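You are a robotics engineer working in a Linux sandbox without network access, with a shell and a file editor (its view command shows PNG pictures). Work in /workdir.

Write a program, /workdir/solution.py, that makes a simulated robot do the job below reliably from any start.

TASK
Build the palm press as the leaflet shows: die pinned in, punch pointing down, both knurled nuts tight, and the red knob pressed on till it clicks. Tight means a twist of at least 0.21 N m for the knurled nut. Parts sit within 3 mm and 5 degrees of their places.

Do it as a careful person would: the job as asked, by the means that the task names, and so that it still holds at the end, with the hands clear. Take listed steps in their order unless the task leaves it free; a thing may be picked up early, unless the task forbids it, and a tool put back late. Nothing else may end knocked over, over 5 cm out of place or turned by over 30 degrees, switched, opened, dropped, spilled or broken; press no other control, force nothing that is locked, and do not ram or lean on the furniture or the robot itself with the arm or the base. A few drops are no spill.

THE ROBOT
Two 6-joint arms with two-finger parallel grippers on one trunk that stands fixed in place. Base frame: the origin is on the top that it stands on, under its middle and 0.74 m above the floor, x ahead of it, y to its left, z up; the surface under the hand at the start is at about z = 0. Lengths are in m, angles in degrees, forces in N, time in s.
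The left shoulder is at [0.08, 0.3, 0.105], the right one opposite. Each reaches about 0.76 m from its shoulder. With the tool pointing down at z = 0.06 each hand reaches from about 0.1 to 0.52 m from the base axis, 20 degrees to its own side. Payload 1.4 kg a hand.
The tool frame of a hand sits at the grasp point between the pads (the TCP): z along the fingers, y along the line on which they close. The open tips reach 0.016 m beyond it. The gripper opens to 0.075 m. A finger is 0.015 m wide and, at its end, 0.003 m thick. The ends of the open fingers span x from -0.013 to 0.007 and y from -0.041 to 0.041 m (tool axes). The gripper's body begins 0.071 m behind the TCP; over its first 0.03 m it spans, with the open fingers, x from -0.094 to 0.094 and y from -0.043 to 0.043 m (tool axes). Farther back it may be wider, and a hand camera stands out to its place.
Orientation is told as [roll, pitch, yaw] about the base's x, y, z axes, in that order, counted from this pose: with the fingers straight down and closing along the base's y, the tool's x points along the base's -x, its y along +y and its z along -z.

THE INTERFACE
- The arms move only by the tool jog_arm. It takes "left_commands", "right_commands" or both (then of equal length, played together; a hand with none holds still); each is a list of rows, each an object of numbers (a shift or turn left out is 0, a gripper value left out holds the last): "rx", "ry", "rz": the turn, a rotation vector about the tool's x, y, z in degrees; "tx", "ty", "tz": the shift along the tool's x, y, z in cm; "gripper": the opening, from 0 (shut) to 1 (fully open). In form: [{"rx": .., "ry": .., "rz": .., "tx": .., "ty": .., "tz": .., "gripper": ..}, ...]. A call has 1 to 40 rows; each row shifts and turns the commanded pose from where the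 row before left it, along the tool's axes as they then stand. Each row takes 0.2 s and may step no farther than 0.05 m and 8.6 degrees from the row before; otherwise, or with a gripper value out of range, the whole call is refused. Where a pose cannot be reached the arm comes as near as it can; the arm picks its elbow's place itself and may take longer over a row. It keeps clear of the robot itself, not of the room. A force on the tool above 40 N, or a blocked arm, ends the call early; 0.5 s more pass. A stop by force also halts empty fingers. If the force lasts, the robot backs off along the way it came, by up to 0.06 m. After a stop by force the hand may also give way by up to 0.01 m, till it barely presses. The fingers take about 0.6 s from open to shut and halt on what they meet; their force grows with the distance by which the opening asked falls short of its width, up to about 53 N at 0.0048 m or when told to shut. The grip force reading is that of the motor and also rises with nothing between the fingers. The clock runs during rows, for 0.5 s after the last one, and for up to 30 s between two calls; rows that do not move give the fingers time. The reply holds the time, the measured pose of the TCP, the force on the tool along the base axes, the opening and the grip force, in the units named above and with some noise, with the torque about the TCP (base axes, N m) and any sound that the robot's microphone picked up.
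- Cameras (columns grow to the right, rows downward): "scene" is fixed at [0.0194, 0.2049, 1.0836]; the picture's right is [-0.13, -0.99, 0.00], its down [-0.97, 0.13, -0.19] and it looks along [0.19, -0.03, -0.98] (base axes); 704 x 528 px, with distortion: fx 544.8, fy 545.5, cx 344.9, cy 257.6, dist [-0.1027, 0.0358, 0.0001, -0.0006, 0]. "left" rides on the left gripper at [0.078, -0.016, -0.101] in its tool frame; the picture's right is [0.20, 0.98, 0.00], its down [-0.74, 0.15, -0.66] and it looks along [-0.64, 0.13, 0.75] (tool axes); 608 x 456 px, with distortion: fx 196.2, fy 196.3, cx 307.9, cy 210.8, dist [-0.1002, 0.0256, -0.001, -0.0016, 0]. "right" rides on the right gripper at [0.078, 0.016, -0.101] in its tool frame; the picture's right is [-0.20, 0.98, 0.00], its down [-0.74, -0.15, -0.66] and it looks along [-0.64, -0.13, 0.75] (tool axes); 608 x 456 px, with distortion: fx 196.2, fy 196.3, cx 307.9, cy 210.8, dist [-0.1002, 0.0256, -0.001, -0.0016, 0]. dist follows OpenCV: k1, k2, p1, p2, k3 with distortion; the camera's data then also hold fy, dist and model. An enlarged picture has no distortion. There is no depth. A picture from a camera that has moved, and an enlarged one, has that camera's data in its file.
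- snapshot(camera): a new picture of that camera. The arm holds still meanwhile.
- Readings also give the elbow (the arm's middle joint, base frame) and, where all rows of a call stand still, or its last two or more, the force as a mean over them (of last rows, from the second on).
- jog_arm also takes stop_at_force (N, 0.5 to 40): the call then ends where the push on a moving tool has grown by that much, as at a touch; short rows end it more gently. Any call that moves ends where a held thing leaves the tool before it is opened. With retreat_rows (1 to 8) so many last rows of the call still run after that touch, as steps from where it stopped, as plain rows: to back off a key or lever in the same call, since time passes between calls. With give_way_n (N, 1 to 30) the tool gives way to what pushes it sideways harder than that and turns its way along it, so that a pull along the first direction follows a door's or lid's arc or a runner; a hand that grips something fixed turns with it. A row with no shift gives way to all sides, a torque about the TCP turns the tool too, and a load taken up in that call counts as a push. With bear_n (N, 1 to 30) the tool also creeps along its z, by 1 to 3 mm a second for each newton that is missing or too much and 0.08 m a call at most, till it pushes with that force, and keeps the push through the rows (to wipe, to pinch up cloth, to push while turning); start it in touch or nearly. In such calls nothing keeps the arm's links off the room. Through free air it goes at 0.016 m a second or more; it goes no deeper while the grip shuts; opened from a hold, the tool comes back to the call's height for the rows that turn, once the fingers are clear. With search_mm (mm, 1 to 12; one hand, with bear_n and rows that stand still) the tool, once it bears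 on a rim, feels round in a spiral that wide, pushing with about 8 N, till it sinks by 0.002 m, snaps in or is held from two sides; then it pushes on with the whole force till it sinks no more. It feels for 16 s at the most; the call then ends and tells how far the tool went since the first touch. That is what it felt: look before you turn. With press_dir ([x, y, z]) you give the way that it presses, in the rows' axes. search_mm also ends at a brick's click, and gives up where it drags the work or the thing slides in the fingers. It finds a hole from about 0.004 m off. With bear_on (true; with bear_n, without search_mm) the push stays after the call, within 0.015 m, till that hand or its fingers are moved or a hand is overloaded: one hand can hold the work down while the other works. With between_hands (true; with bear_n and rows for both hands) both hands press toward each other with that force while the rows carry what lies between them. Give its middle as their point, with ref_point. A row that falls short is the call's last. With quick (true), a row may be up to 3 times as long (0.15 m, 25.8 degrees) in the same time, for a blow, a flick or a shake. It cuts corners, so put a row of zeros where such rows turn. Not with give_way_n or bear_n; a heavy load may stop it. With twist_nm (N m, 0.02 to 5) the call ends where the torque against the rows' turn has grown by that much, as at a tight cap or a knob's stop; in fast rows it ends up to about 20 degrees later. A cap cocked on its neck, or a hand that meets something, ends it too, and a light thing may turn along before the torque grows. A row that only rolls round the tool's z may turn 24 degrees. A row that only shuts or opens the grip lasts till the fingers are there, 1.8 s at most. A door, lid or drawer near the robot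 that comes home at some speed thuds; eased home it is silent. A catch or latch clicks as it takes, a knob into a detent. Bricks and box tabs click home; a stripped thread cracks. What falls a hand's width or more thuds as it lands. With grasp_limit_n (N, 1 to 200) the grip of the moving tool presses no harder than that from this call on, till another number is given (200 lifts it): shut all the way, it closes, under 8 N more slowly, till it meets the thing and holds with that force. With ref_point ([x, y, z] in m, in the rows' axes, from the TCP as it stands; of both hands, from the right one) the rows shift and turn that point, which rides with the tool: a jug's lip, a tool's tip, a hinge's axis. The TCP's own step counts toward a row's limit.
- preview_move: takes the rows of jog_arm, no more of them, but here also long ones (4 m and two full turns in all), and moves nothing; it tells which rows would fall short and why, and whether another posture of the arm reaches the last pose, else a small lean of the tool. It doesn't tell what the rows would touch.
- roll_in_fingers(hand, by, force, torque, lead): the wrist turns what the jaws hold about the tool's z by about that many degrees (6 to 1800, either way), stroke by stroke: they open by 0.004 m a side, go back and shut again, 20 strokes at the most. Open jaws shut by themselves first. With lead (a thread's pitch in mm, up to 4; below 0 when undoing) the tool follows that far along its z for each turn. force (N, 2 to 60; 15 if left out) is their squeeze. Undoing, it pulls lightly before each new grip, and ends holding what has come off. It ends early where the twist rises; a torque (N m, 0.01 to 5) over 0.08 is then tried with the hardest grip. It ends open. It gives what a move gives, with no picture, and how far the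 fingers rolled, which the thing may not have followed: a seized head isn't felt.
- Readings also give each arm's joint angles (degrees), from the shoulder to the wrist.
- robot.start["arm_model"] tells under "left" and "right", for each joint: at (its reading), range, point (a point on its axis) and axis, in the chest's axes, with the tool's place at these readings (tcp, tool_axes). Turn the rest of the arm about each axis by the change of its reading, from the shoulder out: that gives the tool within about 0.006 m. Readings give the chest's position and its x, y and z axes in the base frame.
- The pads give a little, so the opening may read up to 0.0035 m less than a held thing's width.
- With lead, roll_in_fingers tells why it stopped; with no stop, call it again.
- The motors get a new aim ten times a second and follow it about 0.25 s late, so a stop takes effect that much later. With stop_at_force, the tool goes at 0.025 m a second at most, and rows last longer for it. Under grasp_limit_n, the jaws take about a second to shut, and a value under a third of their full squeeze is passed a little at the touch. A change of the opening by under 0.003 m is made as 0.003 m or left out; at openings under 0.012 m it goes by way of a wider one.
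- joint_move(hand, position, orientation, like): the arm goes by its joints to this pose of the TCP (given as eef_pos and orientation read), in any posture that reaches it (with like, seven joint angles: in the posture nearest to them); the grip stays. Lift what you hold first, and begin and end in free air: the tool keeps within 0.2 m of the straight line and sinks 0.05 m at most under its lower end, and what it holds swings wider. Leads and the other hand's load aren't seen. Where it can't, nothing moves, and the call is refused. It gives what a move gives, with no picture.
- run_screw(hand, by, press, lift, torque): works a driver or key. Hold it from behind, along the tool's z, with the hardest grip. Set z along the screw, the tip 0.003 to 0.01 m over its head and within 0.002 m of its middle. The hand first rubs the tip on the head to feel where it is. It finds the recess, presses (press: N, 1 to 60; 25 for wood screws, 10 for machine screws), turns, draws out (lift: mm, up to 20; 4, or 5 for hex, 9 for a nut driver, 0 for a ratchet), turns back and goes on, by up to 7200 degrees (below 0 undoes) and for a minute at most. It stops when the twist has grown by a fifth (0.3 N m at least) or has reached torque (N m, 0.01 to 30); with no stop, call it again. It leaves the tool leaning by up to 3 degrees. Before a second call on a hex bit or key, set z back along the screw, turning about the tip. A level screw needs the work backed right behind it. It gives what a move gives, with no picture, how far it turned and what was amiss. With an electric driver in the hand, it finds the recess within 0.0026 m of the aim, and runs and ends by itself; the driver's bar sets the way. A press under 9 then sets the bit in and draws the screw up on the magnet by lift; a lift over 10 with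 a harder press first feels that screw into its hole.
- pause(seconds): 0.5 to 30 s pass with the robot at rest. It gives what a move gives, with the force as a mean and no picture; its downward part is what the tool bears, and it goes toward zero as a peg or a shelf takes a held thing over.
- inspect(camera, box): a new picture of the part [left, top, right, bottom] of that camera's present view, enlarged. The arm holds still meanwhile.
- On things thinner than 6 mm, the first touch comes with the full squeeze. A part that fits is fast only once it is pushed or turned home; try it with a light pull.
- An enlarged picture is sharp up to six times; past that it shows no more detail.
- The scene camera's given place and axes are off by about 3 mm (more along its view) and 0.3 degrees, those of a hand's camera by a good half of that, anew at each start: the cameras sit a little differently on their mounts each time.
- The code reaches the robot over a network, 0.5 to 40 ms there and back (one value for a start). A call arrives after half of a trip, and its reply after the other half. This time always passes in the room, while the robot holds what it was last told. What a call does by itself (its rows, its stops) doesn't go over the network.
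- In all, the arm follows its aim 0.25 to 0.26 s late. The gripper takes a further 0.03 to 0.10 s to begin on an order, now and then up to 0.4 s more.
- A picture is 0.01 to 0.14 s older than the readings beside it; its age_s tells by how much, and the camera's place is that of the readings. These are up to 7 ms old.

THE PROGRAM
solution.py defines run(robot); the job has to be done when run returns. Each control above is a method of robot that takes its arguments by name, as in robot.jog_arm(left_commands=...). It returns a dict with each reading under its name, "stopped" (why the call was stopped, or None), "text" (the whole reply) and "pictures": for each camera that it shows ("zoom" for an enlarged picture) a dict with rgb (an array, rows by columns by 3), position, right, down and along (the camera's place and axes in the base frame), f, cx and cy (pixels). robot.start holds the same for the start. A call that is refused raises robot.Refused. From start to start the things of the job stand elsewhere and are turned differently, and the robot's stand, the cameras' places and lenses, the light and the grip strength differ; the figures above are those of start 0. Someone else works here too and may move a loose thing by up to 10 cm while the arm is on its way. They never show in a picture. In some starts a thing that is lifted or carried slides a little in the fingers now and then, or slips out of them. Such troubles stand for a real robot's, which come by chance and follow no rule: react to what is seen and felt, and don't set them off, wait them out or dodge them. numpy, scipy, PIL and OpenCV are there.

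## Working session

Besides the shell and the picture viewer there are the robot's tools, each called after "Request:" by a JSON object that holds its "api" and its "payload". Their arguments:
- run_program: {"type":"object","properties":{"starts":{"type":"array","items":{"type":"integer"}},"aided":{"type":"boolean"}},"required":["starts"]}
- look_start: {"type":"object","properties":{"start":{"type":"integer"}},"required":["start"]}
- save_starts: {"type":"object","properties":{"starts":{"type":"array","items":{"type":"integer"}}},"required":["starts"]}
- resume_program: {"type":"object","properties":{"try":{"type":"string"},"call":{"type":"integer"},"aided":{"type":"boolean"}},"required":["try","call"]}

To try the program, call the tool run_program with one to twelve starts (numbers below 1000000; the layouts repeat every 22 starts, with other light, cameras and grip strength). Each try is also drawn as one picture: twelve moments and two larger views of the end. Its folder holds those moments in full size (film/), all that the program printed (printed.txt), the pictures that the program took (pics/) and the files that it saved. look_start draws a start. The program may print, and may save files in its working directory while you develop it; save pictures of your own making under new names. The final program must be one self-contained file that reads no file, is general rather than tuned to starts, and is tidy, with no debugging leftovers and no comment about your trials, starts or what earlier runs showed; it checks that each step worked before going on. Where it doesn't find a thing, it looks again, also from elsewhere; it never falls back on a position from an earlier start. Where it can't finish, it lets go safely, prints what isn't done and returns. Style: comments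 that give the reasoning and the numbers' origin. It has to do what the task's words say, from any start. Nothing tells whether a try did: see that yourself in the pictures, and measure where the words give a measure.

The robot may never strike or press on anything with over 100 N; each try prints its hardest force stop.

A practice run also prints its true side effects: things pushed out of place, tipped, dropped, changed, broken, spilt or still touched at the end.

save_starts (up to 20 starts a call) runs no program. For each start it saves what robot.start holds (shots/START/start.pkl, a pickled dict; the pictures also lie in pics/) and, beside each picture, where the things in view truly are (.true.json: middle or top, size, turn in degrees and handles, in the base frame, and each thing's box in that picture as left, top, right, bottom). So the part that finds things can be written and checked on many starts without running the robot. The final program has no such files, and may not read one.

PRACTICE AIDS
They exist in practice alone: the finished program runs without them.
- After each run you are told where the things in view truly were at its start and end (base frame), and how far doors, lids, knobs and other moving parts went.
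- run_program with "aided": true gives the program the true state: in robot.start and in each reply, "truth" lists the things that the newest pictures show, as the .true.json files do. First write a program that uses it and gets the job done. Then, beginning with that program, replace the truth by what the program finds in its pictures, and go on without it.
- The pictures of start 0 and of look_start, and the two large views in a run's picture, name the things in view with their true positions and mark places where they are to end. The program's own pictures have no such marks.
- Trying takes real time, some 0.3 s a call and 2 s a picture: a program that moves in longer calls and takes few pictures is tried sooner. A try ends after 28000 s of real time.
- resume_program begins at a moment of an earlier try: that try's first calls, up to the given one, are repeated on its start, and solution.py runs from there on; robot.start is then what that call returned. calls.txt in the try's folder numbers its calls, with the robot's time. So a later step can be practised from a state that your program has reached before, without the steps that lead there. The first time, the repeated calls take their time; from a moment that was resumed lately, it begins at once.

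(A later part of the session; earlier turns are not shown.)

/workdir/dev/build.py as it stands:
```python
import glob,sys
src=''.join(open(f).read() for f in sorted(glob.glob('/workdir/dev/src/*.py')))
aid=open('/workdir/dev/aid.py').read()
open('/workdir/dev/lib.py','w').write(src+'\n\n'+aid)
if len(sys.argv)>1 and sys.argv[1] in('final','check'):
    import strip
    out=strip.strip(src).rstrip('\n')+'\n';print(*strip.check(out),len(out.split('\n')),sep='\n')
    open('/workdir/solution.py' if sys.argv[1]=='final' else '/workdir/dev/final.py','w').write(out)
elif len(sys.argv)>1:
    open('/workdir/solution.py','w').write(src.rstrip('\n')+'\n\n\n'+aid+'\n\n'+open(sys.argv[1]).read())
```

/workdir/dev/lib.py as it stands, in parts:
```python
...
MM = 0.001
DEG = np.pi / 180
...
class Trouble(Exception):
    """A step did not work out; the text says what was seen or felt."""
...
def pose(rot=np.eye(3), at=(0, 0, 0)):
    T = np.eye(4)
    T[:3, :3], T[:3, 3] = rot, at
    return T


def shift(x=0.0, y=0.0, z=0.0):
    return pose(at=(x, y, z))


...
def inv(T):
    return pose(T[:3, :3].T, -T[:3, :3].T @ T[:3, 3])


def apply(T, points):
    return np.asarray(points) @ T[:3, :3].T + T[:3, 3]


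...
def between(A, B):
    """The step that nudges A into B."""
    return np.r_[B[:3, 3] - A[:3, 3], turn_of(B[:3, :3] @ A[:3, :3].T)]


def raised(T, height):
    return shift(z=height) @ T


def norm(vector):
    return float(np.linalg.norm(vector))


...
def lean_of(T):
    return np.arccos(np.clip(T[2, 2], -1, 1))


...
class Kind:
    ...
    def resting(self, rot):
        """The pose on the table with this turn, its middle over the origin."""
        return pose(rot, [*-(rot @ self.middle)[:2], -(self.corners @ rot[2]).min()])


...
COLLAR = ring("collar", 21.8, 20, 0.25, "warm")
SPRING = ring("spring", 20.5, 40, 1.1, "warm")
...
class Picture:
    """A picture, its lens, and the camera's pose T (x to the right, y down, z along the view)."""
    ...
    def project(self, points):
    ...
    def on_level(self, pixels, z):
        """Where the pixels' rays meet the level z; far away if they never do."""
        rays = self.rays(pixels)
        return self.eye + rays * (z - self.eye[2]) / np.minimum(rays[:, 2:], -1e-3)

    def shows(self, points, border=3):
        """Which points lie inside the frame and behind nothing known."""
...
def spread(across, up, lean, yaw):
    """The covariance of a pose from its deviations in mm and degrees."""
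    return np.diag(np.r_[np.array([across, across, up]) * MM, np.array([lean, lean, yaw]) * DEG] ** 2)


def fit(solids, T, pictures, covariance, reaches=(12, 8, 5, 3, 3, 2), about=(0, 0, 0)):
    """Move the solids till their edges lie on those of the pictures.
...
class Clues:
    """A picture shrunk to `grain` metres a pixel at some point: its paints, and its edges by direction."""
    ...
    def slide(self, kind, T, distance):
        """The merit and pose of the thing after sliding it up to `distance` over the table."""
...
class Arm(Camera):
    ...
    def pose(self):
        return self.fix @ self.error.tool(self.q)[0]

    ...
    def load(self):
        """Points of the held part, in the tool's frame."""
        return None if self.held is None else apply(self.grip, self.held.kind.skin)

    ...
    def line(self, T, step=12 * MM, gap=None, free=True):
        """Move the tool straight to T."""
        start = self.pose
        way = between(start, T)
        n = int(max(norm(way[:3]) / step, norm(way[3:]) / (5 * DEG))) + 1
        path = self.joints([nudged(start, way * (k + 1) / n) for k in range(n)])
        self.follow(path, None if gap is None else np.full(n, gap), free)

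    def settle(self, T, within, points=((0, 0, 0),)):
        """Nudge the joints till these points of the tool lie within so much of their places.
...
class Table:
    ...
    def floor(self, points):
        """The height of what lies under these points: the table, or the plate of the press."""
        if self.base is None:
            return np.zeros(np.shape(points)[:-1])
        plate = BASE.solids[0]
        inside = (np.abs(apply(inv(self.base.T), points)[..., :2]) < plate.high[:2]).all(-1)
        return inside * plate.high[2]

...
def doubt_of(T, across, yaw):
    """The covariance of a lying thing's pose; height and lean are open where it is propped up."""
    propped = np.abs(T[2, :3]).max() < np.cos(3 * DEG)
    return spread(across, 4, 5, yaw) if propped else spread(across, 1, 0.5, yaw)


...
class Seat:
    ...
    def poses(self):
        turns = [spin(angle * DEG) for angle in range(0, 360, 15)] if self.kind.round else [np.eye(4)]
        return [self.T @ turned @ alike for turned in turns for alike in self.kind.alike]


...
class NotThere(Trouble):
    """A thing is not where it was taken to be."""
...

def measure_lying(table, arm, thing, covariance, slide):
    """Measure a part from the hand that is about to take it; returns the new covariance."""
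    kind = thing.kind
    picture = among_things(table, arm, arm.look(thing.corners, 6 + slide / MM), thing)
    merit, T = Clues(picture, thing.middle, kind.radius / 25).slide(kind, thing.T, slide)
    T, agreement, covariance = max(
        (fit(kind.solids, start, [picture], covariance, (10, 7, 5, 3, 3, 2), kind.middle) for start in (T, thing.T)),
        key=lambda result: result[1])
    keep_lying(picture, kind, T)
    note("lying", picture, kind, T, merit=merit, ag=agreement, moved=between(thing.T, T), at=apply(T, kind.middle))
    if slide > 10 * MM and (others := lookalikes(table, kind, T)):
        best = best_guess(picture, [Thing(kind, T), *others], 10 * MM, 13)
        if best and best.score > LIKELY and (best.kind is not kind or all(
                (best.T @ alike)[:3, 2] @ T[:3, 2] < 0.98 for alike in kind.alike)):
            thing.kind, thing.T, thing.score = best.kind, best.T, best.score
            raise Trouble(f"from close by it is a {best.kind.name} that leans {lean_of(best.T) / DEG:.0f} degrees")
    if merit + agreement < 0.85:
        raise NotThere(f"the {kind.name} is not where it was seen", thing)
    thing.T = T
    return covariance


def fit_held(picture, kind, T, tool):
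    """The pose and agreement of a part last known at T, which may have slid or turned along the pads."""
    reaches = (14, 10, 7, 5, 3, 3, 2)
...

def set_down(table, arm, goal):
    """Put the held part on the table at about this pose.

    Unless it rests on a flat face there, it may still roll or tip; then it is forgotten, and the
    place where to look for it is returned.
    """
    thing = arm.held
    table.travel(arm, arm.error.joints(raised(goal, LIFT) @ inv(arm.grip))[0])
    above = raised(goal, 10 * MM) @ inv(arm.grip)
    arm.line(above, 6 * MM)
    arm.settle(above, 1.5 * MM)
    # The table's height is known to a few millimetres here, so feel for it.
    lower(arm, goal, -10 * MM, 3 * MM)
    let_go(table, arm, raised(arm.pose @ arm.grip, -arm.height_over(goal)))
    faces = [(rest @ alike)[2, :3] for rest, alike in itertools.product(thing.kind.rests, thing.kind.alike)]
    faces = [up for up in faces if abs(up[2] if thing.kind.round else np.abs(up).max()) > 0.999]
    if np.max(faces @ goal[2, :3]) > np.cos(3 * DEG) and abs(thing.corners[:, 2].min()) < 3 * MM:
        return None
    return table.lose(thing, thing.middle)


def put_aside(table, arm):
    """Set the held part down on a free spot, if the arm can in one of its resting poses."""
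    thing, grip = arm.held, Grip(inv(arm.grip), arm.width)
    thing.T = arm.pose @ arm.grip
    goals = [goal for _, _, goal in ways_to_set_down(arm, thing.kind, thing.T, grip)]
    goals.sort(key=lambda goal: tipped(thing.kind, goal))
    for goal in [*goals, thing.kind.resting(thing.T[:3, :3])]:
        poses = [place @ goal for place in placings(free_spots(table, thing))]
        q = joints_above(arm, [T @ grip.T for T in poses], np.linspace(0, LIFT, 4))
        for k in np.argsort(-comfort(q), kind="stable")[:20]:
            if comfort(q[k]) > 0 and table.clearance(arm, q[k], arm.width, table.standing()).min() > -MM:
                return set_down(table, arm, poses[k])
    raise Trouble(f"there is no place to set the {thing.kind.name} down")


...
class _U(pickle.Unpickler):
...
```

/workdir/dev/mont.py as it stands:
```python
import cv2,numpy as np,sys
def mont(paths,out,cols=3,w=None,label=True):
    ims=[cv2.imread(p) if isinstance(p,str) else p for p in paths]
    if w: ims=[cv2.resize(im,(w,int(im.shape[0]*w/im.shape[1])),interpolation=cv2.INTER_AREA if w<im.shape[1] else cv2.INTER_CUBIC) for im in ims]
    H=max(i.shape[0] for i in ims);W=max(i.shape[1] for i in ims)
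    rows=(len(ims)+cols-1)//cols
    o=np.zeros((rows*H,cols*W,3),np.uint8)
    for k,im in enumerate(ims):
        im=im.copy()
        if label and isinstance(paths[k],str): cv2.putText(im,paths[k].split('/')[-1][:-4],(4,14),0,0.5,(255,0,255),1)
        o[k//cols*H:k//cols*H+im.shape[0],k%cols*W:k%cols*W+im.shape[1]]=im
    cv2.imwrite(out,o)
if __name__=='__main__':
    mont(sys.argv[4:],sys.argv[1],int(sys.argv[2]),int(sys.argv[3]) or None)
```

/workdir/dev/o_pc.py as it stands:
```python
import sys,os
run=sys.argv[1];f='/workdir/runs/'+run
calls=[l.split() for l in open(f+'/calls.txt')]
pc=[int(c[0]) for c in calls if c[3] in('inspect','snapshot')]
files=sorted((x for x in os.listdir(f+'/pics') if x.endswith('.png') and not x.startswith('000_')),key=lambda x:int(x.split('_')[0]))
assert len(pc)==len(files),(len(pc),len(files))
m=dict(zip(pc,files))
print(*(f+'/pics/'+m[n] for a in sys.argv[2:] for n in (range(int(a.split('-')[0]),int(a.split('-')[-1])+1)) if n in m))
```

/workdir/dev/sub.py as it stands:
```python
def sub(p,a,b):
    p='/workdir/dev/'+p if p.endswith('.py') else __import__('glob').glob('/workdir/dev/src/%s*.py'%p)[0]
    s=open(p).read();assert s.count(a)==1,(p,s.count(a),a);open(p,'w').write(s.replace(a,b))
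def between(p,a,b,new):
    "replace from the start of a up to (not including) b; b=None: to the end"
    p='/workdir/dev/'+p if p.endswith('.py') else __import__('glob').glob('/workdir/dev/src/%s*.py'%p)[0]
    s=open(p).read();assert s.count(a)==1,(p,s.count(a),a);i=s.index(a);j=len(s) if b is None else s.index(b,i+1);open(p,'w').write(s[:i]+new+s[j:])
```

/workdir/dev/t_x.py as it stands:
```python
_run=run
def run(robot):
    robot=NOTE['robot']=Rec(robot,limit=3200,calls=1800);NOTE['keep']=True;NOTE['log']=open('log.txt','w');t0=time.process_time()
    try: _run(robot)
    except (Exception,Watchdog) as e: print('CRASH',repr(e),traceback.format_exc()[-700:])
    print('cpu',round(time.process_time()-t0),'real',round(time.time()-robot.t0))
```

View /workdir/view/a.png

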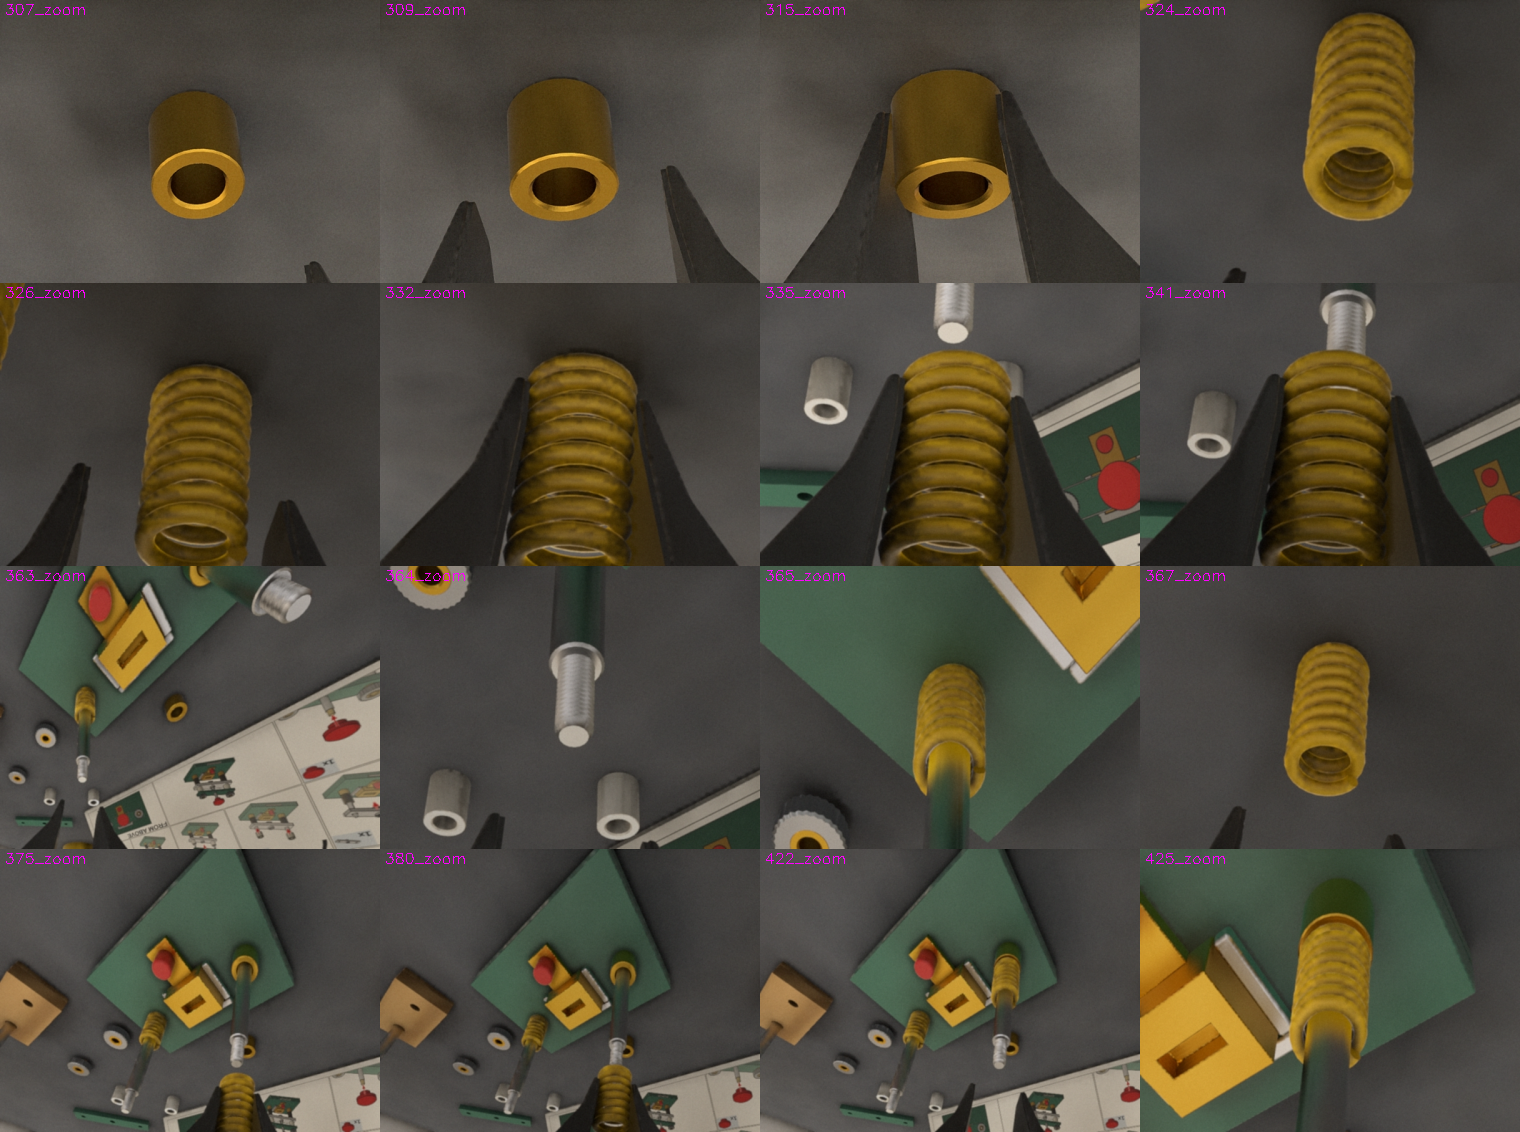

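View /workdir/view/b.png

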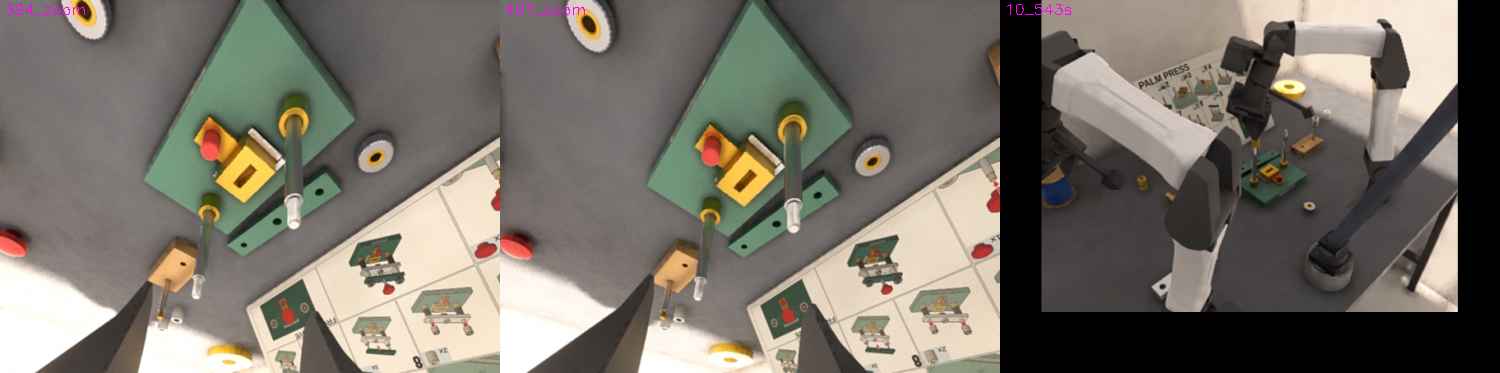

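```bash
cd /workdir/dev; awk '{printf "%s:%s:%s ", $1,$2,substr($4,1,4)}' ../runs/053_start195/calls.txt | tr ' ' '\n' | sed -n '318,356p' | tr '\n' ' '; python3 mont.py /workdir/view/b.png 3 500 $(python3 o_pc.py 053_start195 318-356 | tr ' ' '\n' | tail -5) ../runs/053_start195/film/11_662s.png; sed -n 1,80p src/25_things.py; ls; ls -d ../runs/*/*.pkl | head; grep -n "def keep_lying" -A8 *.py | head -30
```

```text
318:468.5:jog_ 319:469.6:jog_ 320:471.0:jog_ 321:472.3:jog_ 322:474.2:jog_ 323:475.6:jog_ 324:476.9:jog_ 325:479.0:jog_ 326:481.1:jog_ 327:483.3:jog_ 328:485.2:jog_ 329:487.3:jog_ 330:488.5:jog_ 331:489.2:jog_ 332:490.3:jog_ 333:494.1:jog_ 334:494.2:insp 335:494.3:insp 336:494.3:insp 337:494.6:insp 338:499.8:jog_ 339:499.8:insp 340:501.6:jog_ 341:503.4:jog_ 342:504.5:jog_ 343:505.6:jog_ 344:506.7:jog_ 345:507.9:jog_ 346:509.0:jog_ 347:509.9:jog_ 348:511.2:jog_ 349:513.8:jog_ 350:517.2:jog_ 351:518.4:jog_ 352:519.5:jog_ 353:524.1:jog_ 354:524.8:join 355:530.6:jog_ 356:530.6:insp 

# ---------------------------------------------------------------- the things of the job
# Sizes were measured in enlarged pictures. A part's frame lies in the middle of its underside,
# as it sits in the finished press; the press's x points away from the robot.

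class Kind:
    """A sort of thing.

    grips: (pinch point, closing axis, width, how far below that point the fingertips may go,
    liking from 0 to 1; the little liked ones are for places that leave the hand no choice);
    rests: the other ways in which it can lie, as turns from upright (the slanted ones follow from
    the two edges that then touch the table); alike: the turns that leave it looking and working
    the same; weight: in N, from its size and metal, where it is enough to bend the arm.
    """

    def __init__(self, name, solids, count=1, grips=(), rests=(), alike=(), round_=False, weight=0.0):
        self.name, self.solids, self.count, self.round, self.weight = name, solids, count, round_, weight
        self.grips = [(np.array(point) * MM, np.eye(3)[axis], width * MM, below * MM, liking)
                      for point, axis, width, below, liking in grips]
        self.paint = next((solid.paint for solid in solids if solid.paint), None)
        self.corners = np.vstack([solid.corners for solid in solids])
        self.middle = (self.corners.min(0) + self.corners.max(0)) / 2
        self.painted = np.vstack([solid.corners for solid in solids if solid.paint == self.paint])
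        self.radius = np.linalg.norm(self.corners - self.middle, axis=1).max()
        self.rests = [self.resting(rot) for rot in (np.eye(3), *rests)]
        self.alike = [pose(rot, self.middle - rot @ self.middle) for rot in (np.eye(3), *alike)]
        self.skin = surface_points(solids, 6 * MM if grips else self.radius / 4)

    def resting(self, rot):
        """The pose on the table with this turn, its middle over the origin."""
        return pose(rot, [*-(rot @ self.middle)[:2], -(self.corners @ rot[2]).min()])


HALF_TURN, OVER, TOPPLED = rz(np.pi), ry(np.pi), ry(np.pi / 2)
POST_X, POST_Y, PIN_X, PLATE_TOP, POST_TOP, STUD_TOP = 12, 58, -26, 24, 127, 148
POSTS = [(POST_X, POST_Y), (POST_X, -POST_Y)]


def ring(name, diameter, height, rounding, paint):
    return Kind(name, [Cylinder(diameter, (rounding, height - rounding), paint), Circle(12.9, height),
                       Circle(12.9, 0, facing=-1)], count=2, round_=True,
                grips=[((0, 0, height / 2 + 1), 1, diameter, min(height / 2 - 2, 14), 1),
                       ((0, 0, height / 2), 2, height, 9, 1), ((0, 0, height - 3), 1, diameter, 6, 0.1)],
                rests=[TOPPLED], alike=[OVER])


BASE = Kind("press base", [
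    Box((-54.9, 54.9), (-84.9, 84.9), (2.6, PLATE_TOP), "green"), Circle(8.6, PLATE_TOP, (PIN_X, 0)),
    Box((30.6, 36.7), (-28.7, 28.7), (PLATE_TOP, 29.3)),
    *(Box((-5.6, 30.6), side, (PLATE_TOP, 29.3)) for side in ((22.8, 28.7), (-28.7, -22.8))),
    *(solid for at in POSTS for solid in (
        Cylinder(11.9, (PLATE_TOP, POST_TOP), at=at), Cylinder(7.85, (POST_TOP, 147.3), at=at),
        Circle(5.9, STUD_TOP, at)))])
BASE.rests = [np.eye(4)]
DIE = Kind("die", [
    Box((-18, 18), (-22, 22), (0, 19.7), "warm"), Box((-50, -18), (-12, 12), (0, 5.6), "warm"),
    Circle(9.2, 5.6, (-38, 0)), Circle(9.2, 0, (-38, 0), -1),
    Box((-4.2, 4.2), (-12.7, 12.7), (19.69, 19.7))],
    grips=[((-2, 0, 14.5), 1, 44, 6, 1), ((-2, 0, 9), 1, 44, 7, 1), ((-2, 0, 9.85), 2, 19.7, 7, 1),
           ((0, 0, 14.5), 0, 36, 7, 0.2)],
    rests=[OVER, TOPPLED, rx(np.pi / 2), rx(-np.pi / 2)], weight=2.5)
PIN = Kind("die pin", [Cylinder(16, (17, 33.75), "red", bevels=(0, 1.25)),
                       Cylinder(8, (1.3, 17), bevels=(1.3, 0))], round_=True,
           grips=[((0, 0, 27), 1, 16, 7.5, 1)], rests=[OVER, TOPPLED, ry(77 * DEG)])
COLLAR = ring("collar", 21.8, 20, 0.25, "warm")
SPRING = ring("spring", 20.5, 40, 1.1, "warm")
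SPACER = ring("spacer", 22, 28, 0.4, "pale")
RAM = Kind("ram plate", [
    Box((-16, 16), (-75, 75), (16, 30), "pale"), Box((-4, 4), (-10, 10), (0, 16)),
    Cylinder(19.6, (30, 37.8), "pale"), Circle(13.6, 38),
    *(Circle(13.2, z, (0, y), facing) for y in (POST_Y, -POST_Y) for z, facing in ((30, 1), (16, -1)))],
    grips=[((0, 0, 23), 0, 32, 10, 1), ((0, 0, 19), 2, 38, 10, 1), ((0, 0, 6), 1, 20, 7, 1),
           ((0, 0, 31.2), 1, 19.6, 0, 1), *(((0, y, 23), 0, 32, 10, 0.3) for y in (20, -20))],
    alike=[HALF_TURN], rests=[TOPPLED, rx(14.4 * DEG), OVER, ry(53 * DEG), ry(129 * DEG)], weight=1.7)
BY_SOCKET = 3       # the one grip of the ram plate that turns it upright from its side
CROSSHEAD = Kind("crosshead", [
    Box((-14.9, 14.9), (-74.9, 74.9), (0, 12), "green"),
    *(Circle(bore, z, (0, y), facing) for y, bore in ((POST_Y, 9.1), (0, 11), (-POST_Y, 9.1))
      for z, facing in ((12, 1), (0, -1)))],
__pycache__
aid.py
base.py
build.py
cal1.pkl
cal1.py
cal2.pkl
cal2.py
cal3.py
cal4.py
cal5.py
cal6.py
cal7.py
cal8.py
cmp.py
dims.py
dims2.py
e1.py
e10.py
e11.py
e12.py
e13.py
e14.py
e15.py
e16.py
e17.py
e18.py
e19.py
e2.py
e20.py
e21.py
e3.py
e4.py
e5.py
e6.py
e7.py
e8.py
e9.py
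fd.py
fd2.py
final.py
final_042.txt
final_048.txt
final_053.txt
grip.py
kin.py
kin0.py
lay.py
lay2.py
leaf
lib.py
lib35.py
ly
meas.py
mkres.sh
mont.py
o_172.py
o_71.py
o_71b.py
o_a.py
o_ast.py
o_b.py
o_b2.py
o_b3.py
o_calls.py
o_coil.py
o_coil2.py
o_coil3.py
o_felt.py
o_held.py
o_held2.py
o_holes.py
o_id.py
o_j.py
o_kept.py
o_l.py
o_l2.py
o_lead.py
o_leaf.py
o_leaf2.py
o_leaf3.py
o_live.py
o_look.py
o_ly.py
o_noway.py
o_nut.py
o_nut2.py
o_oor.py
o_pale.py
o_pale2.py
o_pale3.py
o_pc.py
o_pin.py
o_plan.py
o_plan2.py
o_push.py
o_pv.py
o_pv2.py
o_pv3.py
o_pv4.py
o_r2.py
o_ram.py
o_ram2.py
o_ram3.py
o_ram4.py
o_relay.py
o_rod.py
o_rp.py
o_slack.py
o_tr.py
o_turns.py
o_txt.py
o_wall.py
plot.py
pv2.pkl
room.py
src
src_029
src_030
src_035
src_036
src_037
src_038
src_041
src_042
src_048
src_053
stiff.py
stiff2.py
stops.py
strip.py
sub.py
t_cal.py
t_common.py
t_fresh.py
t_fresh2.py
t_n.py
t_pv.py
t_res.py
t_seq.py
t_settle.py
t_views.py
t_x.py
tl.sh
vis.py
vv.py
x0.pkl
../runs/005_start0/log.pkl
../runs/006_start0/log.pkl
../runs/007_start0/fr.pkl
../runs/008_start0/log.pkl
../runs/009_start0/log.pkl
../runs/012_start0/rec.pkl
../runs/013_start0/rec.pkl
../runs/014_start0/rec.pkl
../runs/015_start0/rec.pkl
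../runs/016_start15/rec.pkl
aid.py:121:def keep_lying(pic,kind,T):
aid.py-122-    if not NOTE.get('keep'): return
aid.py-123-    os.makedirs('l',exist_ok=True);import copy;p=copy.copy(pic);p.smooth=None
aid.py-124-    _P(open('l/%d_%s.pkl'%(NOTE['robot'].n,kind.name.replace(' ','')),'wb')).dump((p,kind,T,[],{}))
aid.py-125-def load_patch(f):
aid.py-126-    p,paint,patch=_U(open(f,'rb')).load()
aid.py-127-    if p is not None: p.smooth=cv2.GaussianBlur(p.rgb.astype(np.float32),(0,0),1.0)
aid.py-128-    return p,paint,patch
aid.py-129-def layout(k):
--
e16.py:48:sub('aid.py','def load_patch(f):','''def keep_lying(pic,kind,T):
e16.py-49-    if not NOTE.get('keep'): return
e16.py-50-    os.makedirs('l',exist_ok=True);import copy;p=copy.copy(pic);p.smooth=None
e16.py-51-    _P(open('l/%d_%s.pkl'%(NOTE['robot'].n,kind.name.replace(' ','')),'wb')).dump((p,kind,T,[],{}))
e16.py-52-def load_patch(f):''')
--
lib.py:3004:def keep_lying(pic,kind,T):
lib.py-3005-    if not NOTE.get('keep'): return
lib.py-3006-    os.makedirs('l',exist_ok=True);import copy;p=copy.copy(pic);p.smooth=None
lib.py-3007-    _P(open('l/%d_%s.pkl'%(NOTE['robot'].n,kind.name.replace(' ','')),'wb')).dump((p,kind,T,[],{}))
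lib.py-3008-def load_patch(f):
lib.py-3009-    p,paint,patch=_U(open(f,'rb')).load()
lib.py-3010-    if p is not None: p.smooth=cv2.GaussianBlur(p.rgb.astype(np.float32),(0,0),1.0)
lib.py-3011-    return p,paint,patch
lib.py-3012-def layout(k):
```

View /workdir/view/b.png

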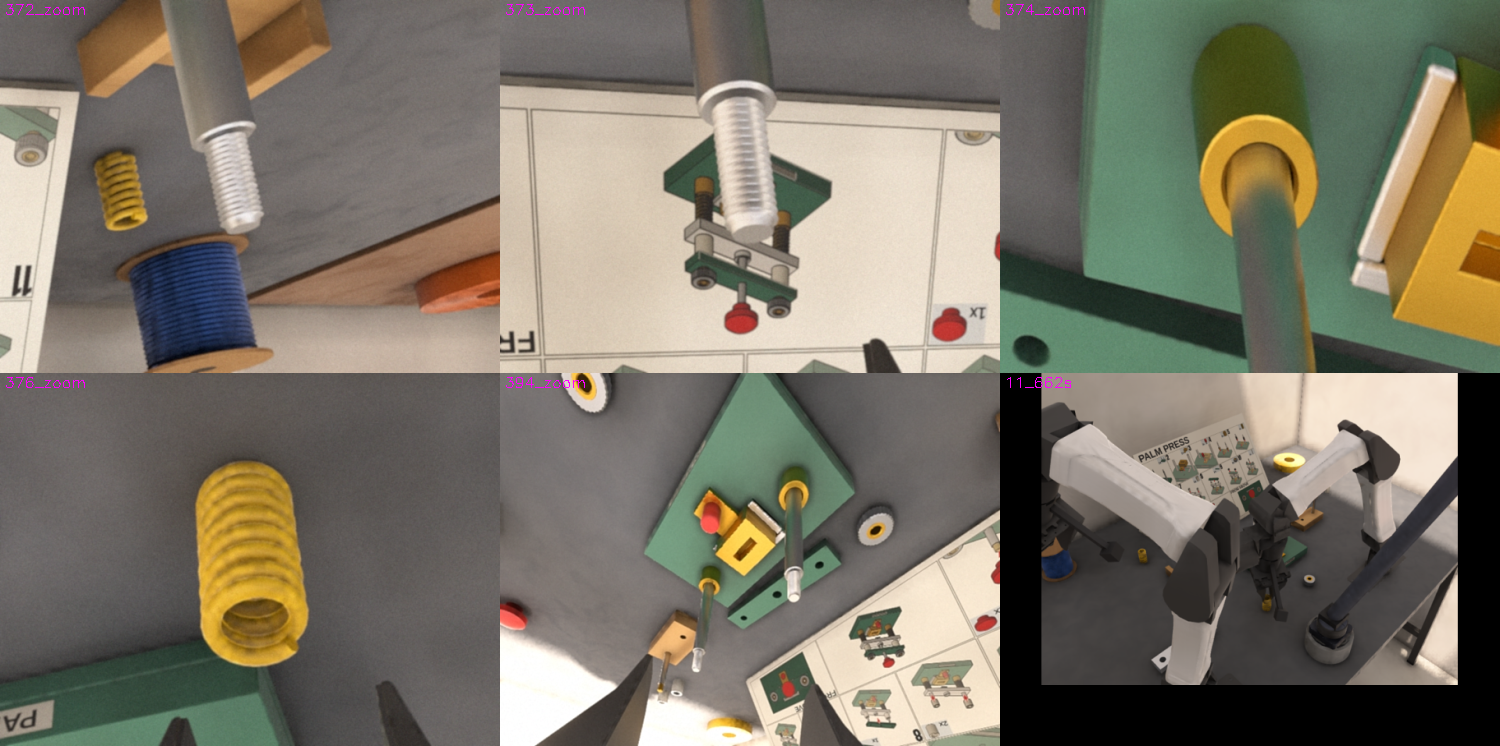

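```bash
cd /workdir/dev; ls ../runs/*/l/*_collar.pkl | wc -l; ls ../runs/*/l/*_spring.pkl | wc -l; cat o_ly.py | head -30; sed -n 1,70p src/30_pictures.py; nproc
```

```text
234
99
import lib35 as L, sys, glob, pickle, copy
from lib35 import *
NOTE['save']=False; NOTE['log']=open('/dev/null','w')
import io,contextlib
onote=L.note
for folder in sorted(sum((glob.glob('/workdir/runs/'+p) for p in sys.argv[1:]),[])):
    R=Replay(folder); NOTE['robot']=R; name=folder.split('/')[-1]
    def note(what,picture=None,kind=None,T=None,**kw):
        if what=='lying' or what=='guess' and kind is RAM and kw['best'][0][0]>1.2:
            p=copy.copy(picture); p.smooth=None
            truth=[t for t in R.log[R.n][3].get('truth',[]) if NAMES.get(t['name']) is kind]
            L._P(open('/workdir/dev/ly/%s_%04d_%s_%s.pkl'%(name,R.n,what,kind.name.replace(' ','')),'wb')).dump((p,kind,T,truth,kw))
    L.note=note; L.save_state=lambda *a:None
    try:
        with contextlib.redirect_stdout(io.StringIO()): L.run(R)
    except Replay.End: pass
    except Exception as e: print('exc',repr(e))
    print(name,R.n,len(R.log),flush=True)


# ---------------------------------------------------------------- measuring in pictures

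class Picture:
    """A picture, its lens, and the camera's pose T (x to the right, y down, z along the view)."""

    def __init__(self, data):
        self.rgb = data["rgb"]
        self.size = np.array(self.rgb.shape[1::-1])
        u, _, v = np.linalg.svd(np.array([data["right"], data["down"], data["along"]]).T)
        self.T = self.read = pose(u @ v, data["position"])
        self.focal = np.array([data["f"], data.get("fy", data["f"])])
        self.centre = np.array([data["cx"], data["cy"]])
        self.dist = np.array(data["dist"][:4]) if "dist" in data else np.zeros(4)
        self.smooth = cv2.GaussianBlur(self.rgb.astype(np.float32), (0, 0), 1.0)
        self.hiders = []    # (solids, pose) of whatever is known to stand in the view
        self.rough = False  # whether T may be several degrees off

    @property
    def eye(self):
        return self.T[:3, 3]

    def project(self, points):
        local = apply(inv(self.T), points)
        x, y = (local[..., k] / np.maximum(local[..., 2], 1e-3) for k in (0, 1))
        k1, k2, p1, p2 = self.dist
        r2 = np.minimum(x * x + y * y, 9.0)
        k = 1 + k1 * r2 + k2 * r2 * r2
        return np.stack([x * k + 2 * p1 * x * y + p2 * (r2 + 2 * x * x),
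                         y * k + p1 * (r2 + 2 * y * y) + 2 * p2 * x * y], -1) * self.focal + self.centre

    def rays(self, pixels):
        flat = (np.reshape(pixels, (-1, 1, 2)) - self.centre) / self.focal
        flat = cv2.undistortPoints(flat, np.eye(3), self.dist)[:, 0]
        return np.c_[flat, np.ones(len(flat))] @ self.T[:3, :3].T

    def on_level(self, pixels, z):
        """Where the pixels' rays meet the level z; far away if they never do."""
        rays = self.rays(pixels)
        return self.eye + rays * (z - self.eye[2]) / np.minimum(rays[:, 2:], -1e-3)

    def shows(self, points, border=3):
        """Which points lie inside the frame and behind nothing known."""
        pixels = self.project(points)
        shown = ((pixels > border) & (pixels < self.size - 1 - border)).all(1)
        shown &= (points - self.eye) @ self.T[:3, 2] > 0.01
        for solids, T in self.hiders:
            shown &= ~hidden(solids, T, self.eye, points)
        return shown


@functools.cache
def ball_round(*solids):
    """The middle of a ball that holds the solids, and its radius squared."""
    corners = np.vstack([solid.corners for solid in solids])
    return corners.mean(0), 1.05 * ((corners - corners.mean(0)) ** 2).sum(1).max()


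def hidden(solids, T, eye, points):
    # Only rays that pass through the ball round the solids need a closer test.
    middle, square = ball_round(*solids)
    way, rays = apply(T, middle) - eye, points - eye
    hid = (rays @ way) ** 2 > (way @ way - square) * np.einsum("ij,ij->i", rays, rays)
    if hid.any():
        back = inv(T)
        eye, points = apply(back, eye), apply(back, points[hid])
        hid[hid] = np.any([solid.hides(eye, points) for solid in solids], axis=0)
    return hid

2
```

```bash
cd /workdir/dev; cat > o_rib.py <<'E'
import lib as L, glob, time
from lib import *
def ribs(picture, T):
    ray = apply(inv(T), picture.eye)
    facing = np.arctan2(ray[1], ray[0]) + np.linspace(-35, 35, 15)[:, None] * DEG
    side = np.stack(np.broadcast_arrays(10.3 * np.cos(facing), 10.3 * np.sin(facing), np.arange(1, 19, 0.25)), -1) * MM
    light = np.log(cv2.remap(picture.smooth, np.float32(picture.project(apply(T, side))), None, cv2.INTER_LINEAR).sum(2) + 10)
    light = cv2.blur(light, (3, 5))
    ripple = light - cv2.blur(light, (19, 1))
    return np.median(np.abs(ripple[:, 9:-9])), np.arctan2(norm(ray[:2]), abs(ray[2]-0.01))/DEG, picture.shows(apply(T, side).reshape(-1,3)).mean()
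out=[]
for f in sorted(glob.glob('../runs/*/l/*_collar.pkl')+glob.glob('../runs/*/l/*_spring.pkl')+glob.glob('ly/*lying_collar.pkl')+glob.glob('ly/*lying_spring.pkl')):
    try: p,kind,T,_,_=L._U(open(f,'rb')).load()
    except Exception as e: print(f,repr(e)[:80]);continue
    p.smooth=cv2.GaussianBlur(p.rgb.astype(np.float32),(0,0),1.0)
    out.append((kind.name,*ribs(p,T),lean_of(T)/DEG,f))
for name in('collar','spring'):
    o=sorted(x for x in out if x[0]==name);v=np.array([x[1] for x in o])
    print(name,len(o),np.round(np.percentile(v,[0,1,5,50,95,99,100]),4),'angle',np.round(np.percentile([x[2] for x in o],[0,5,50,100])))
    for x in (o[-10:] if name=='collar' else o[:10]): print('  %.4f %.0f %.2f %.0f %s'%x[1:])
E
time python3 o_rib.py
```

```text
collar 286 [0.   0.   0.   0.   0.01 0.01 0.12] angle [ 4. 11. 47. 68.]
  0.0066 48 1.00 1 ../runs/041_start148/l/249_collar.pkl
  0.0068 41 1.00 1 ../runs/038_start141/l/193_collar.pkl
  0.0069 48 1.00 1 ../runs/037_start137/l/294_collar.pkl
  0.0071 42 1.00 1 ../runs/036_start128/l/198_collar.pkl
  0.0071 48 1.00 1 ../runs/041_start153/l/287_collar.pkl
  0.0072 42 1.00 1 ../runs/041_start153/l/285_collar.pkl
  0.0079 41 1.00 1 ../runs/037_start137/l/292_collar.pkl
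  0.0125 13 1.00 0 ../runs/041_start155/l/281_collar.pkl
  0.0183 11 1.00 0 ../runs/041_start155/l/279_collar.pkl
  0.1238 48 1.00 0 ../runs/037_start124/l/297_collar.pkl
spring 121 [0.05 0.07 0.08 0.1  0.17 0.19 0.2 ] angle [32. 39. 40. 57.]
  0.0528 33 1.00 1 ../runs/038_start147/l/260_spring.pkl
  0.0704 33 1.00 0 ../runs/036_start128/l/284_spring.pkl
  0.0754 40 1.00 0 ../runs/041_start148/l/295_spring.pkl
  0.0755 40 1.00 0 ../runs/037_start129/l/297_spring.pkl
  0.0768 32 1.00 0 ../runs/041_start150/l/329_spring.pkl
  0.0790 40 1.00 1 ../runs/041_start157/l/307_spring.pkl
  0.0791 41 1.00 0 ../runs/037_start135/l/353_spring.pkl
  0.0802 40 1.00 0 ../runs/037_start125/l/319_spring.pkl
  0.0802 41 1.00 1 ../runs/041_start152/l/307_spring.pkl
  0.0815 40 1.00 0 ../runs/038_start139/l/336_spring.pkl
real	0m5.216s
user	0m4.116s
sys	0m0.748s
```

```bash
cd /workdir/dev; cat > e30.py <<'E'
from sub import *
sub('70','''def measure_lying(table, arm, thing, covariance, slide):''','''def coiled(picture, T):
    """Whether the side of the ring at T shows coils, about 4.5 mm apart.

    The shadows between them make its brightness ripple by a tenth; brass is smooth to a hundredth.
    """
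    eye = apply(inv(T), picture.eye)
    angle, height = np.meshgrid(np.arctan2(eye[1], eye[0]) + np.linspace(-35, 35, 15) * DEG, np.arange(1, 19, 0.25))
    side = apply(T, np.dstack([10.3 * np.cos(angle), 10.3 * np.sin(angle), height]) * MM)
    colours = cv2.remap(picture.smooth, np.float32(picture.project(side)), None, cv2.INTER_LINEAR)
    light = cv2.blur(np.log(colours.sum(2) + 10), (5, 3))
    return np.median(np.abs(light - cv2.blur(light, (1, 19)))[9:-9]) > 0.035


def measure_lying(table, arm, thing, covariance, slide):''')
sub('70','''    if merit + agreement < 0.85:
        raise NotThere(f"the {kind.name} is not where it was seen", thing)
''','''    if merit + agreement < 0.85:
        raise NotThere(f"the {kind.name} is not where it was seen", thing)
    if kind is COLLAR and coiled(picture, T):
        # Half of a spring fits a collar's outline as well.
        middle = apply(T, kind.middle)
        thing.kind, thing.T = SPRING, shift(*middle[:2], table.floor(middle)) @ SPRING.resting(T[:3, :3])
        raise Trouble("from close by it is a spring")
''')
sub('70','''def set_down(table, arm, goal):
    """Put the held part on the table at about this pose.
''','''def set_down(table, arm, goal, doubt=10 * MM):
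    """Put the held part on the table at about this pose, feeling for it from `doubt` higher up.
''')
sub('70','''    above = raised(goal, 10 * MM) @ inv(arm.grip)
    arm.line(above, 6 * MM)
    arm.settle(above, 1.5 * MM)
    # The table's height is known to a few millimetres here, so feel for it.
''','''    above = raised(goal, doubt) @ inv(arm.grip)
    arm.line(above, 6 * MM)
    arm.settle(above, 1.5 * MM)
''')
sub('70','''                return set_down(table, arm, poses[k])''','''                # It may have slid down in the fingers by nearly all of its length.
                return set_down(table, arm, poses[k], 38 * MM)''')
E
python3 e30.py; python3 build.py t_x.py | tail -1; cat > o_rib2.py <<'E'
import lib as L, glob, json
from lib import *
n=[0,0];bad=[]
for f in sorted(glob.glob('../runs/*/l/*_collar.pkl')+glob.glob('../runs/*/l/*_spring.pkl')+glob.glob('ly/*lying_collar.pkl')+glob.glob('ly/*lying_spring.pkl')):
    p,kind,T,_,_=L._U(open(f,'rb')).load()
    p.smooth=cv2.GaussianBlur(p.rgb.astype(np.float32),(0,0),1.0)
    if coiled(p,T)!=(kind is SPRING): print('differs',f);cv2.imwrite('/workdir/view/odd.png',p.rgb[...,::-1])
    if kind is SPRING:
        # fit a collar to it, as the pick would
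        m,Tc=Clues(p,apply(T,COLLAR.middle),COLLAR.radius/25).slide(COLLAR,T,15*MM)
        Tc,ag,_=fit(COLLAR.solids,Tc,[p],doubt_of(T,5,4)+spread(0,1.7,.5,0),(10,7,5,3,3,2),COLLAR.middle)
        n[0]+=1;n[1]+=bool(coiled(p,Tc))
        if not coiled(p,Tc): print('missed',f,round(m+ag,2),np.round(between(T,Tc)[:3]*1000))
print(n)
for name,at in(('324',(0.282,0.24)),('326',(0.282,0.24)),('307',(0.392,0.034)),('309',(0.392,0.034))):
    f='../runs/053_start185/pics/%s_zoom'%name;d=json.load(open(f+'.json'));d['rgb']=cv2.imread(f+'.png')[...,::-1].copy()
    p=Picture(d);p.grey=np.array([80.,78,75]);T=shift(*p.on_level(p.size/2.,0.01)[0,:2])
    m,Tc=Clues(p,apply(T,COLLAR.middle),COLLAR.radius/25).slide(COLLAR,T,15*MM)
    Tc,ag,_=fit(COLLAR.solids,Tc,[p],spread(8,8,3,3),(10,7,5,3,3,2),COLLAR.middle)
    print(name,round(m,2),round(ag,2),coiled(p,Tc),coiled(p,T))
E
python3 o_rib2.py; awk '{printf "%s:%s:%s ", $1,$2,substr($4,1,4)}' ../runs/053_start188/calls.txt | tr ' ' '\n' | sed -n '490,720p' | tr '\n' ' '
```

```text
differs ../runs/037_start124/l/297_collar.pkl
[121, 121]
324 0.62 0.42 True False
326 0.64 0.44 True True
307 0.92 0.73 False False
309 0.94 0.77 False False
490:676.6:insp 491:676.8:insp 492:677.0:insp 493:683.3:jog_ 494:683.3:insp 495:684.9:jog_ 496:684.9:insp 497:685.7:join 498:686.6:jog_ 499:687.7:jog_ 500:688.5:join 501:694.5:jog_ 502:694.5:snap 503:694.8:insp 504:695.0:insp 505:701.5:jog_ 506:701.5:insp 507:703.2:jog_ 508:703.2:insp 509:704.0:join 510:704.9:jog_ 511:706.0:jog_ 512:706.8:join 513:712.0:jog_ 514:712.0:snap 515:712.2:insp 516:712.3:insp 517:718.0:jog_ 518:718.1:insp 519:719.4:jog_ 520:719.4:insp 521:720.2:join 522:721.1:jog_ 523:722.3:jog_ 524:723.0:join 525:729.3:jog_ 526:729.3:snap 527:729.5:insp 528:729.9:insp 529:730.2:insp 530:730.3:insp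 531:730.6:insp 532:735.4:jog_ 533:735.4:snap 534:735.6:insp 535:735.8:insp 536:736.0:insp 537:740.5:jog_ 538:740.5:snap 539:740.7:insp 540:740.8:insp 541:746.0:jog_ 542:746.0:insp 543:747.6:jog_ 544:747.6:insp 545:748.5:join 546:749.4:jog_ 547:750.5:jog_ 548:751.3:join 549:757.1:jog_ 550:757.1:snap 551:757.3:insp 552:757.6:insp 553:757.8:insp 554:757.9:insp 555:762.1:jog_ 556:762.2:snap 557:762.4:insp 558:767.0:jog_ 559:767.1:insp 560:768.7:jog_ 561:768.7:insp 562:770.6:jog_ 563:771.7:jog_ 564:772.9:jog_ 565:774.2:jog_ 566:774.2:insp 567:777.2:jog_ 568:781.1:jog_ 569:781.2:insp 570:781.6:insp 571:781.7:insp 572:781.7:insp 573:783.5:jog_ 574:784.8:jog_ 575:784.8:insp 576:785.2:insp 577:785.2:insp 578:785.3:insp 579:786.6:jog_ 580:788.0:jog_ 581:789.3:jog_ 582:791.0:jog_ 583:792.3:jog_ 584:793.7:jog_ 585:794.4:join 586:801.9:jog_ 587:802.6:join 588:803.4:jog_ 589:804.5:jog_ 590:807.0:jog_ 591:807.1:insp 592:807.1:insp 593:807.2:insp 594:807.4:insp 595:813.5:jog_ 596:813.6:snap 597:813.8:insp 598:814.5:insp 599:815.1:insp 600:815.9:insp 601:816.3:insp 602:816.6:insp 603:816.9:insp 604:817.4:insp 605:817.8:insp 606:824.9:jog_ 607:824.9:snap 608:825.1:insp 609:828.5:jog_ 610:828.5:insp 611:830.6:jog_ 612:830.7:insp 613:831.5:join 614:832.4:jog_ 615:833.5:jog_ 616:834.3:join 617:839.9:jog_ 618:839.9:snap 619:840.1:insp 620:840.6:insp 621:840.7:insp 622:840.8:insp 623:845.6:jog_ 624:845.6:insp 625:847.9:jog_ 626:847.9:insp 627:848.7:join 628:849.6:jog_ 629:850.8:jog_ 630:851.5:join 631:856.7:jog_ 632:856.7:snap 633:856.9:insp 634:857.4:insp 635:862.1:jog_ 636:862.1:insp 637:864.4:jog_ 638:864.5:insp 639:865.2:join 640:866.1:jog_ 641:867.3:jog_ 642:868.0:join 643:873.5:jog_ 644:873.5:snap 645:873.7:insp 646:874.4:insp 647:875.0:insp 648:875.3:insp 649:875.8:insp 650:876.3:insp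 651:876.6:insp 652:876.9:insp 653:877.4:insp 654:877.6:insp 655:878.2:insp 656:884.5:jog_ 657:884.5:snap 658:884.8:insp 659:885.5:insp 660:885.9:insp 661:886.3:insp 662:886.5:insp 663:887.2:insp 664:887.5:insp 665:894.6:jog_ 666:894.6:insp 667:897.1:jog_ 668:897.1:insp 669:898.0:join 670:898.9:jog_ 671:900.1:jog_ 672:900.8:join 673:906.3:jog_ 674:906.3:snap 675:906.6:insp 676:907.2:insp 677:912.1:jog_ 678:912.2:insp 679:914.3:jog_ 680:914.3:insp 681:916.1:jog_ 682:917.3:jog_ 683:918.4:jog_ 684:919.5:jog_ 685:920.8:jog_ 686:920.9:insp 687:922.0:join 688:923.3:jog_ 689:924.1:join 690:932.5:jog_ 691:934.8:jog_ 692:936.1:jog_ 693:937.4:jog_ 694:938.8:jog_ 695:940.1:jog_ 696:941.4:jog_ 697:942.1:jog_ 698:943.3:jog_ 699:945.2:jog_ 700:951.3:jog_ 701:951.3:insp 702:953.4:jog_ 703:953.4:insp 704:955.3:jog_ 705:956.5:jog_ 706:957.6:jog_ 707:958.9:jog_ 708:958.9:insp 709:961.9:jog_ 710:966.5:jog_ 711:966.5:insp 712:967.0:insp 713:967.0:insp 714:967.0:insp 715:968.3:jog_ 716:969.8:jog_ 717:969.8:insp 718:970.3:insp 719:970.3:insp 720:970.3:insp 
```

View /workdir/view/odd.png

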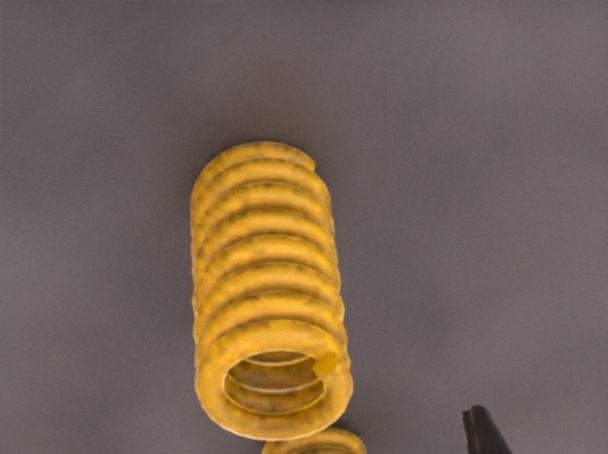

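```bash
cd /workdir/dev; python3 mont.py /workdir/view/a.png 4 380 $(python3 o_pc.py 053_start188 494 496 506 508 559 561 610 612 624 626 678 680 686 701 703 708)
```

```text
(no output)
```

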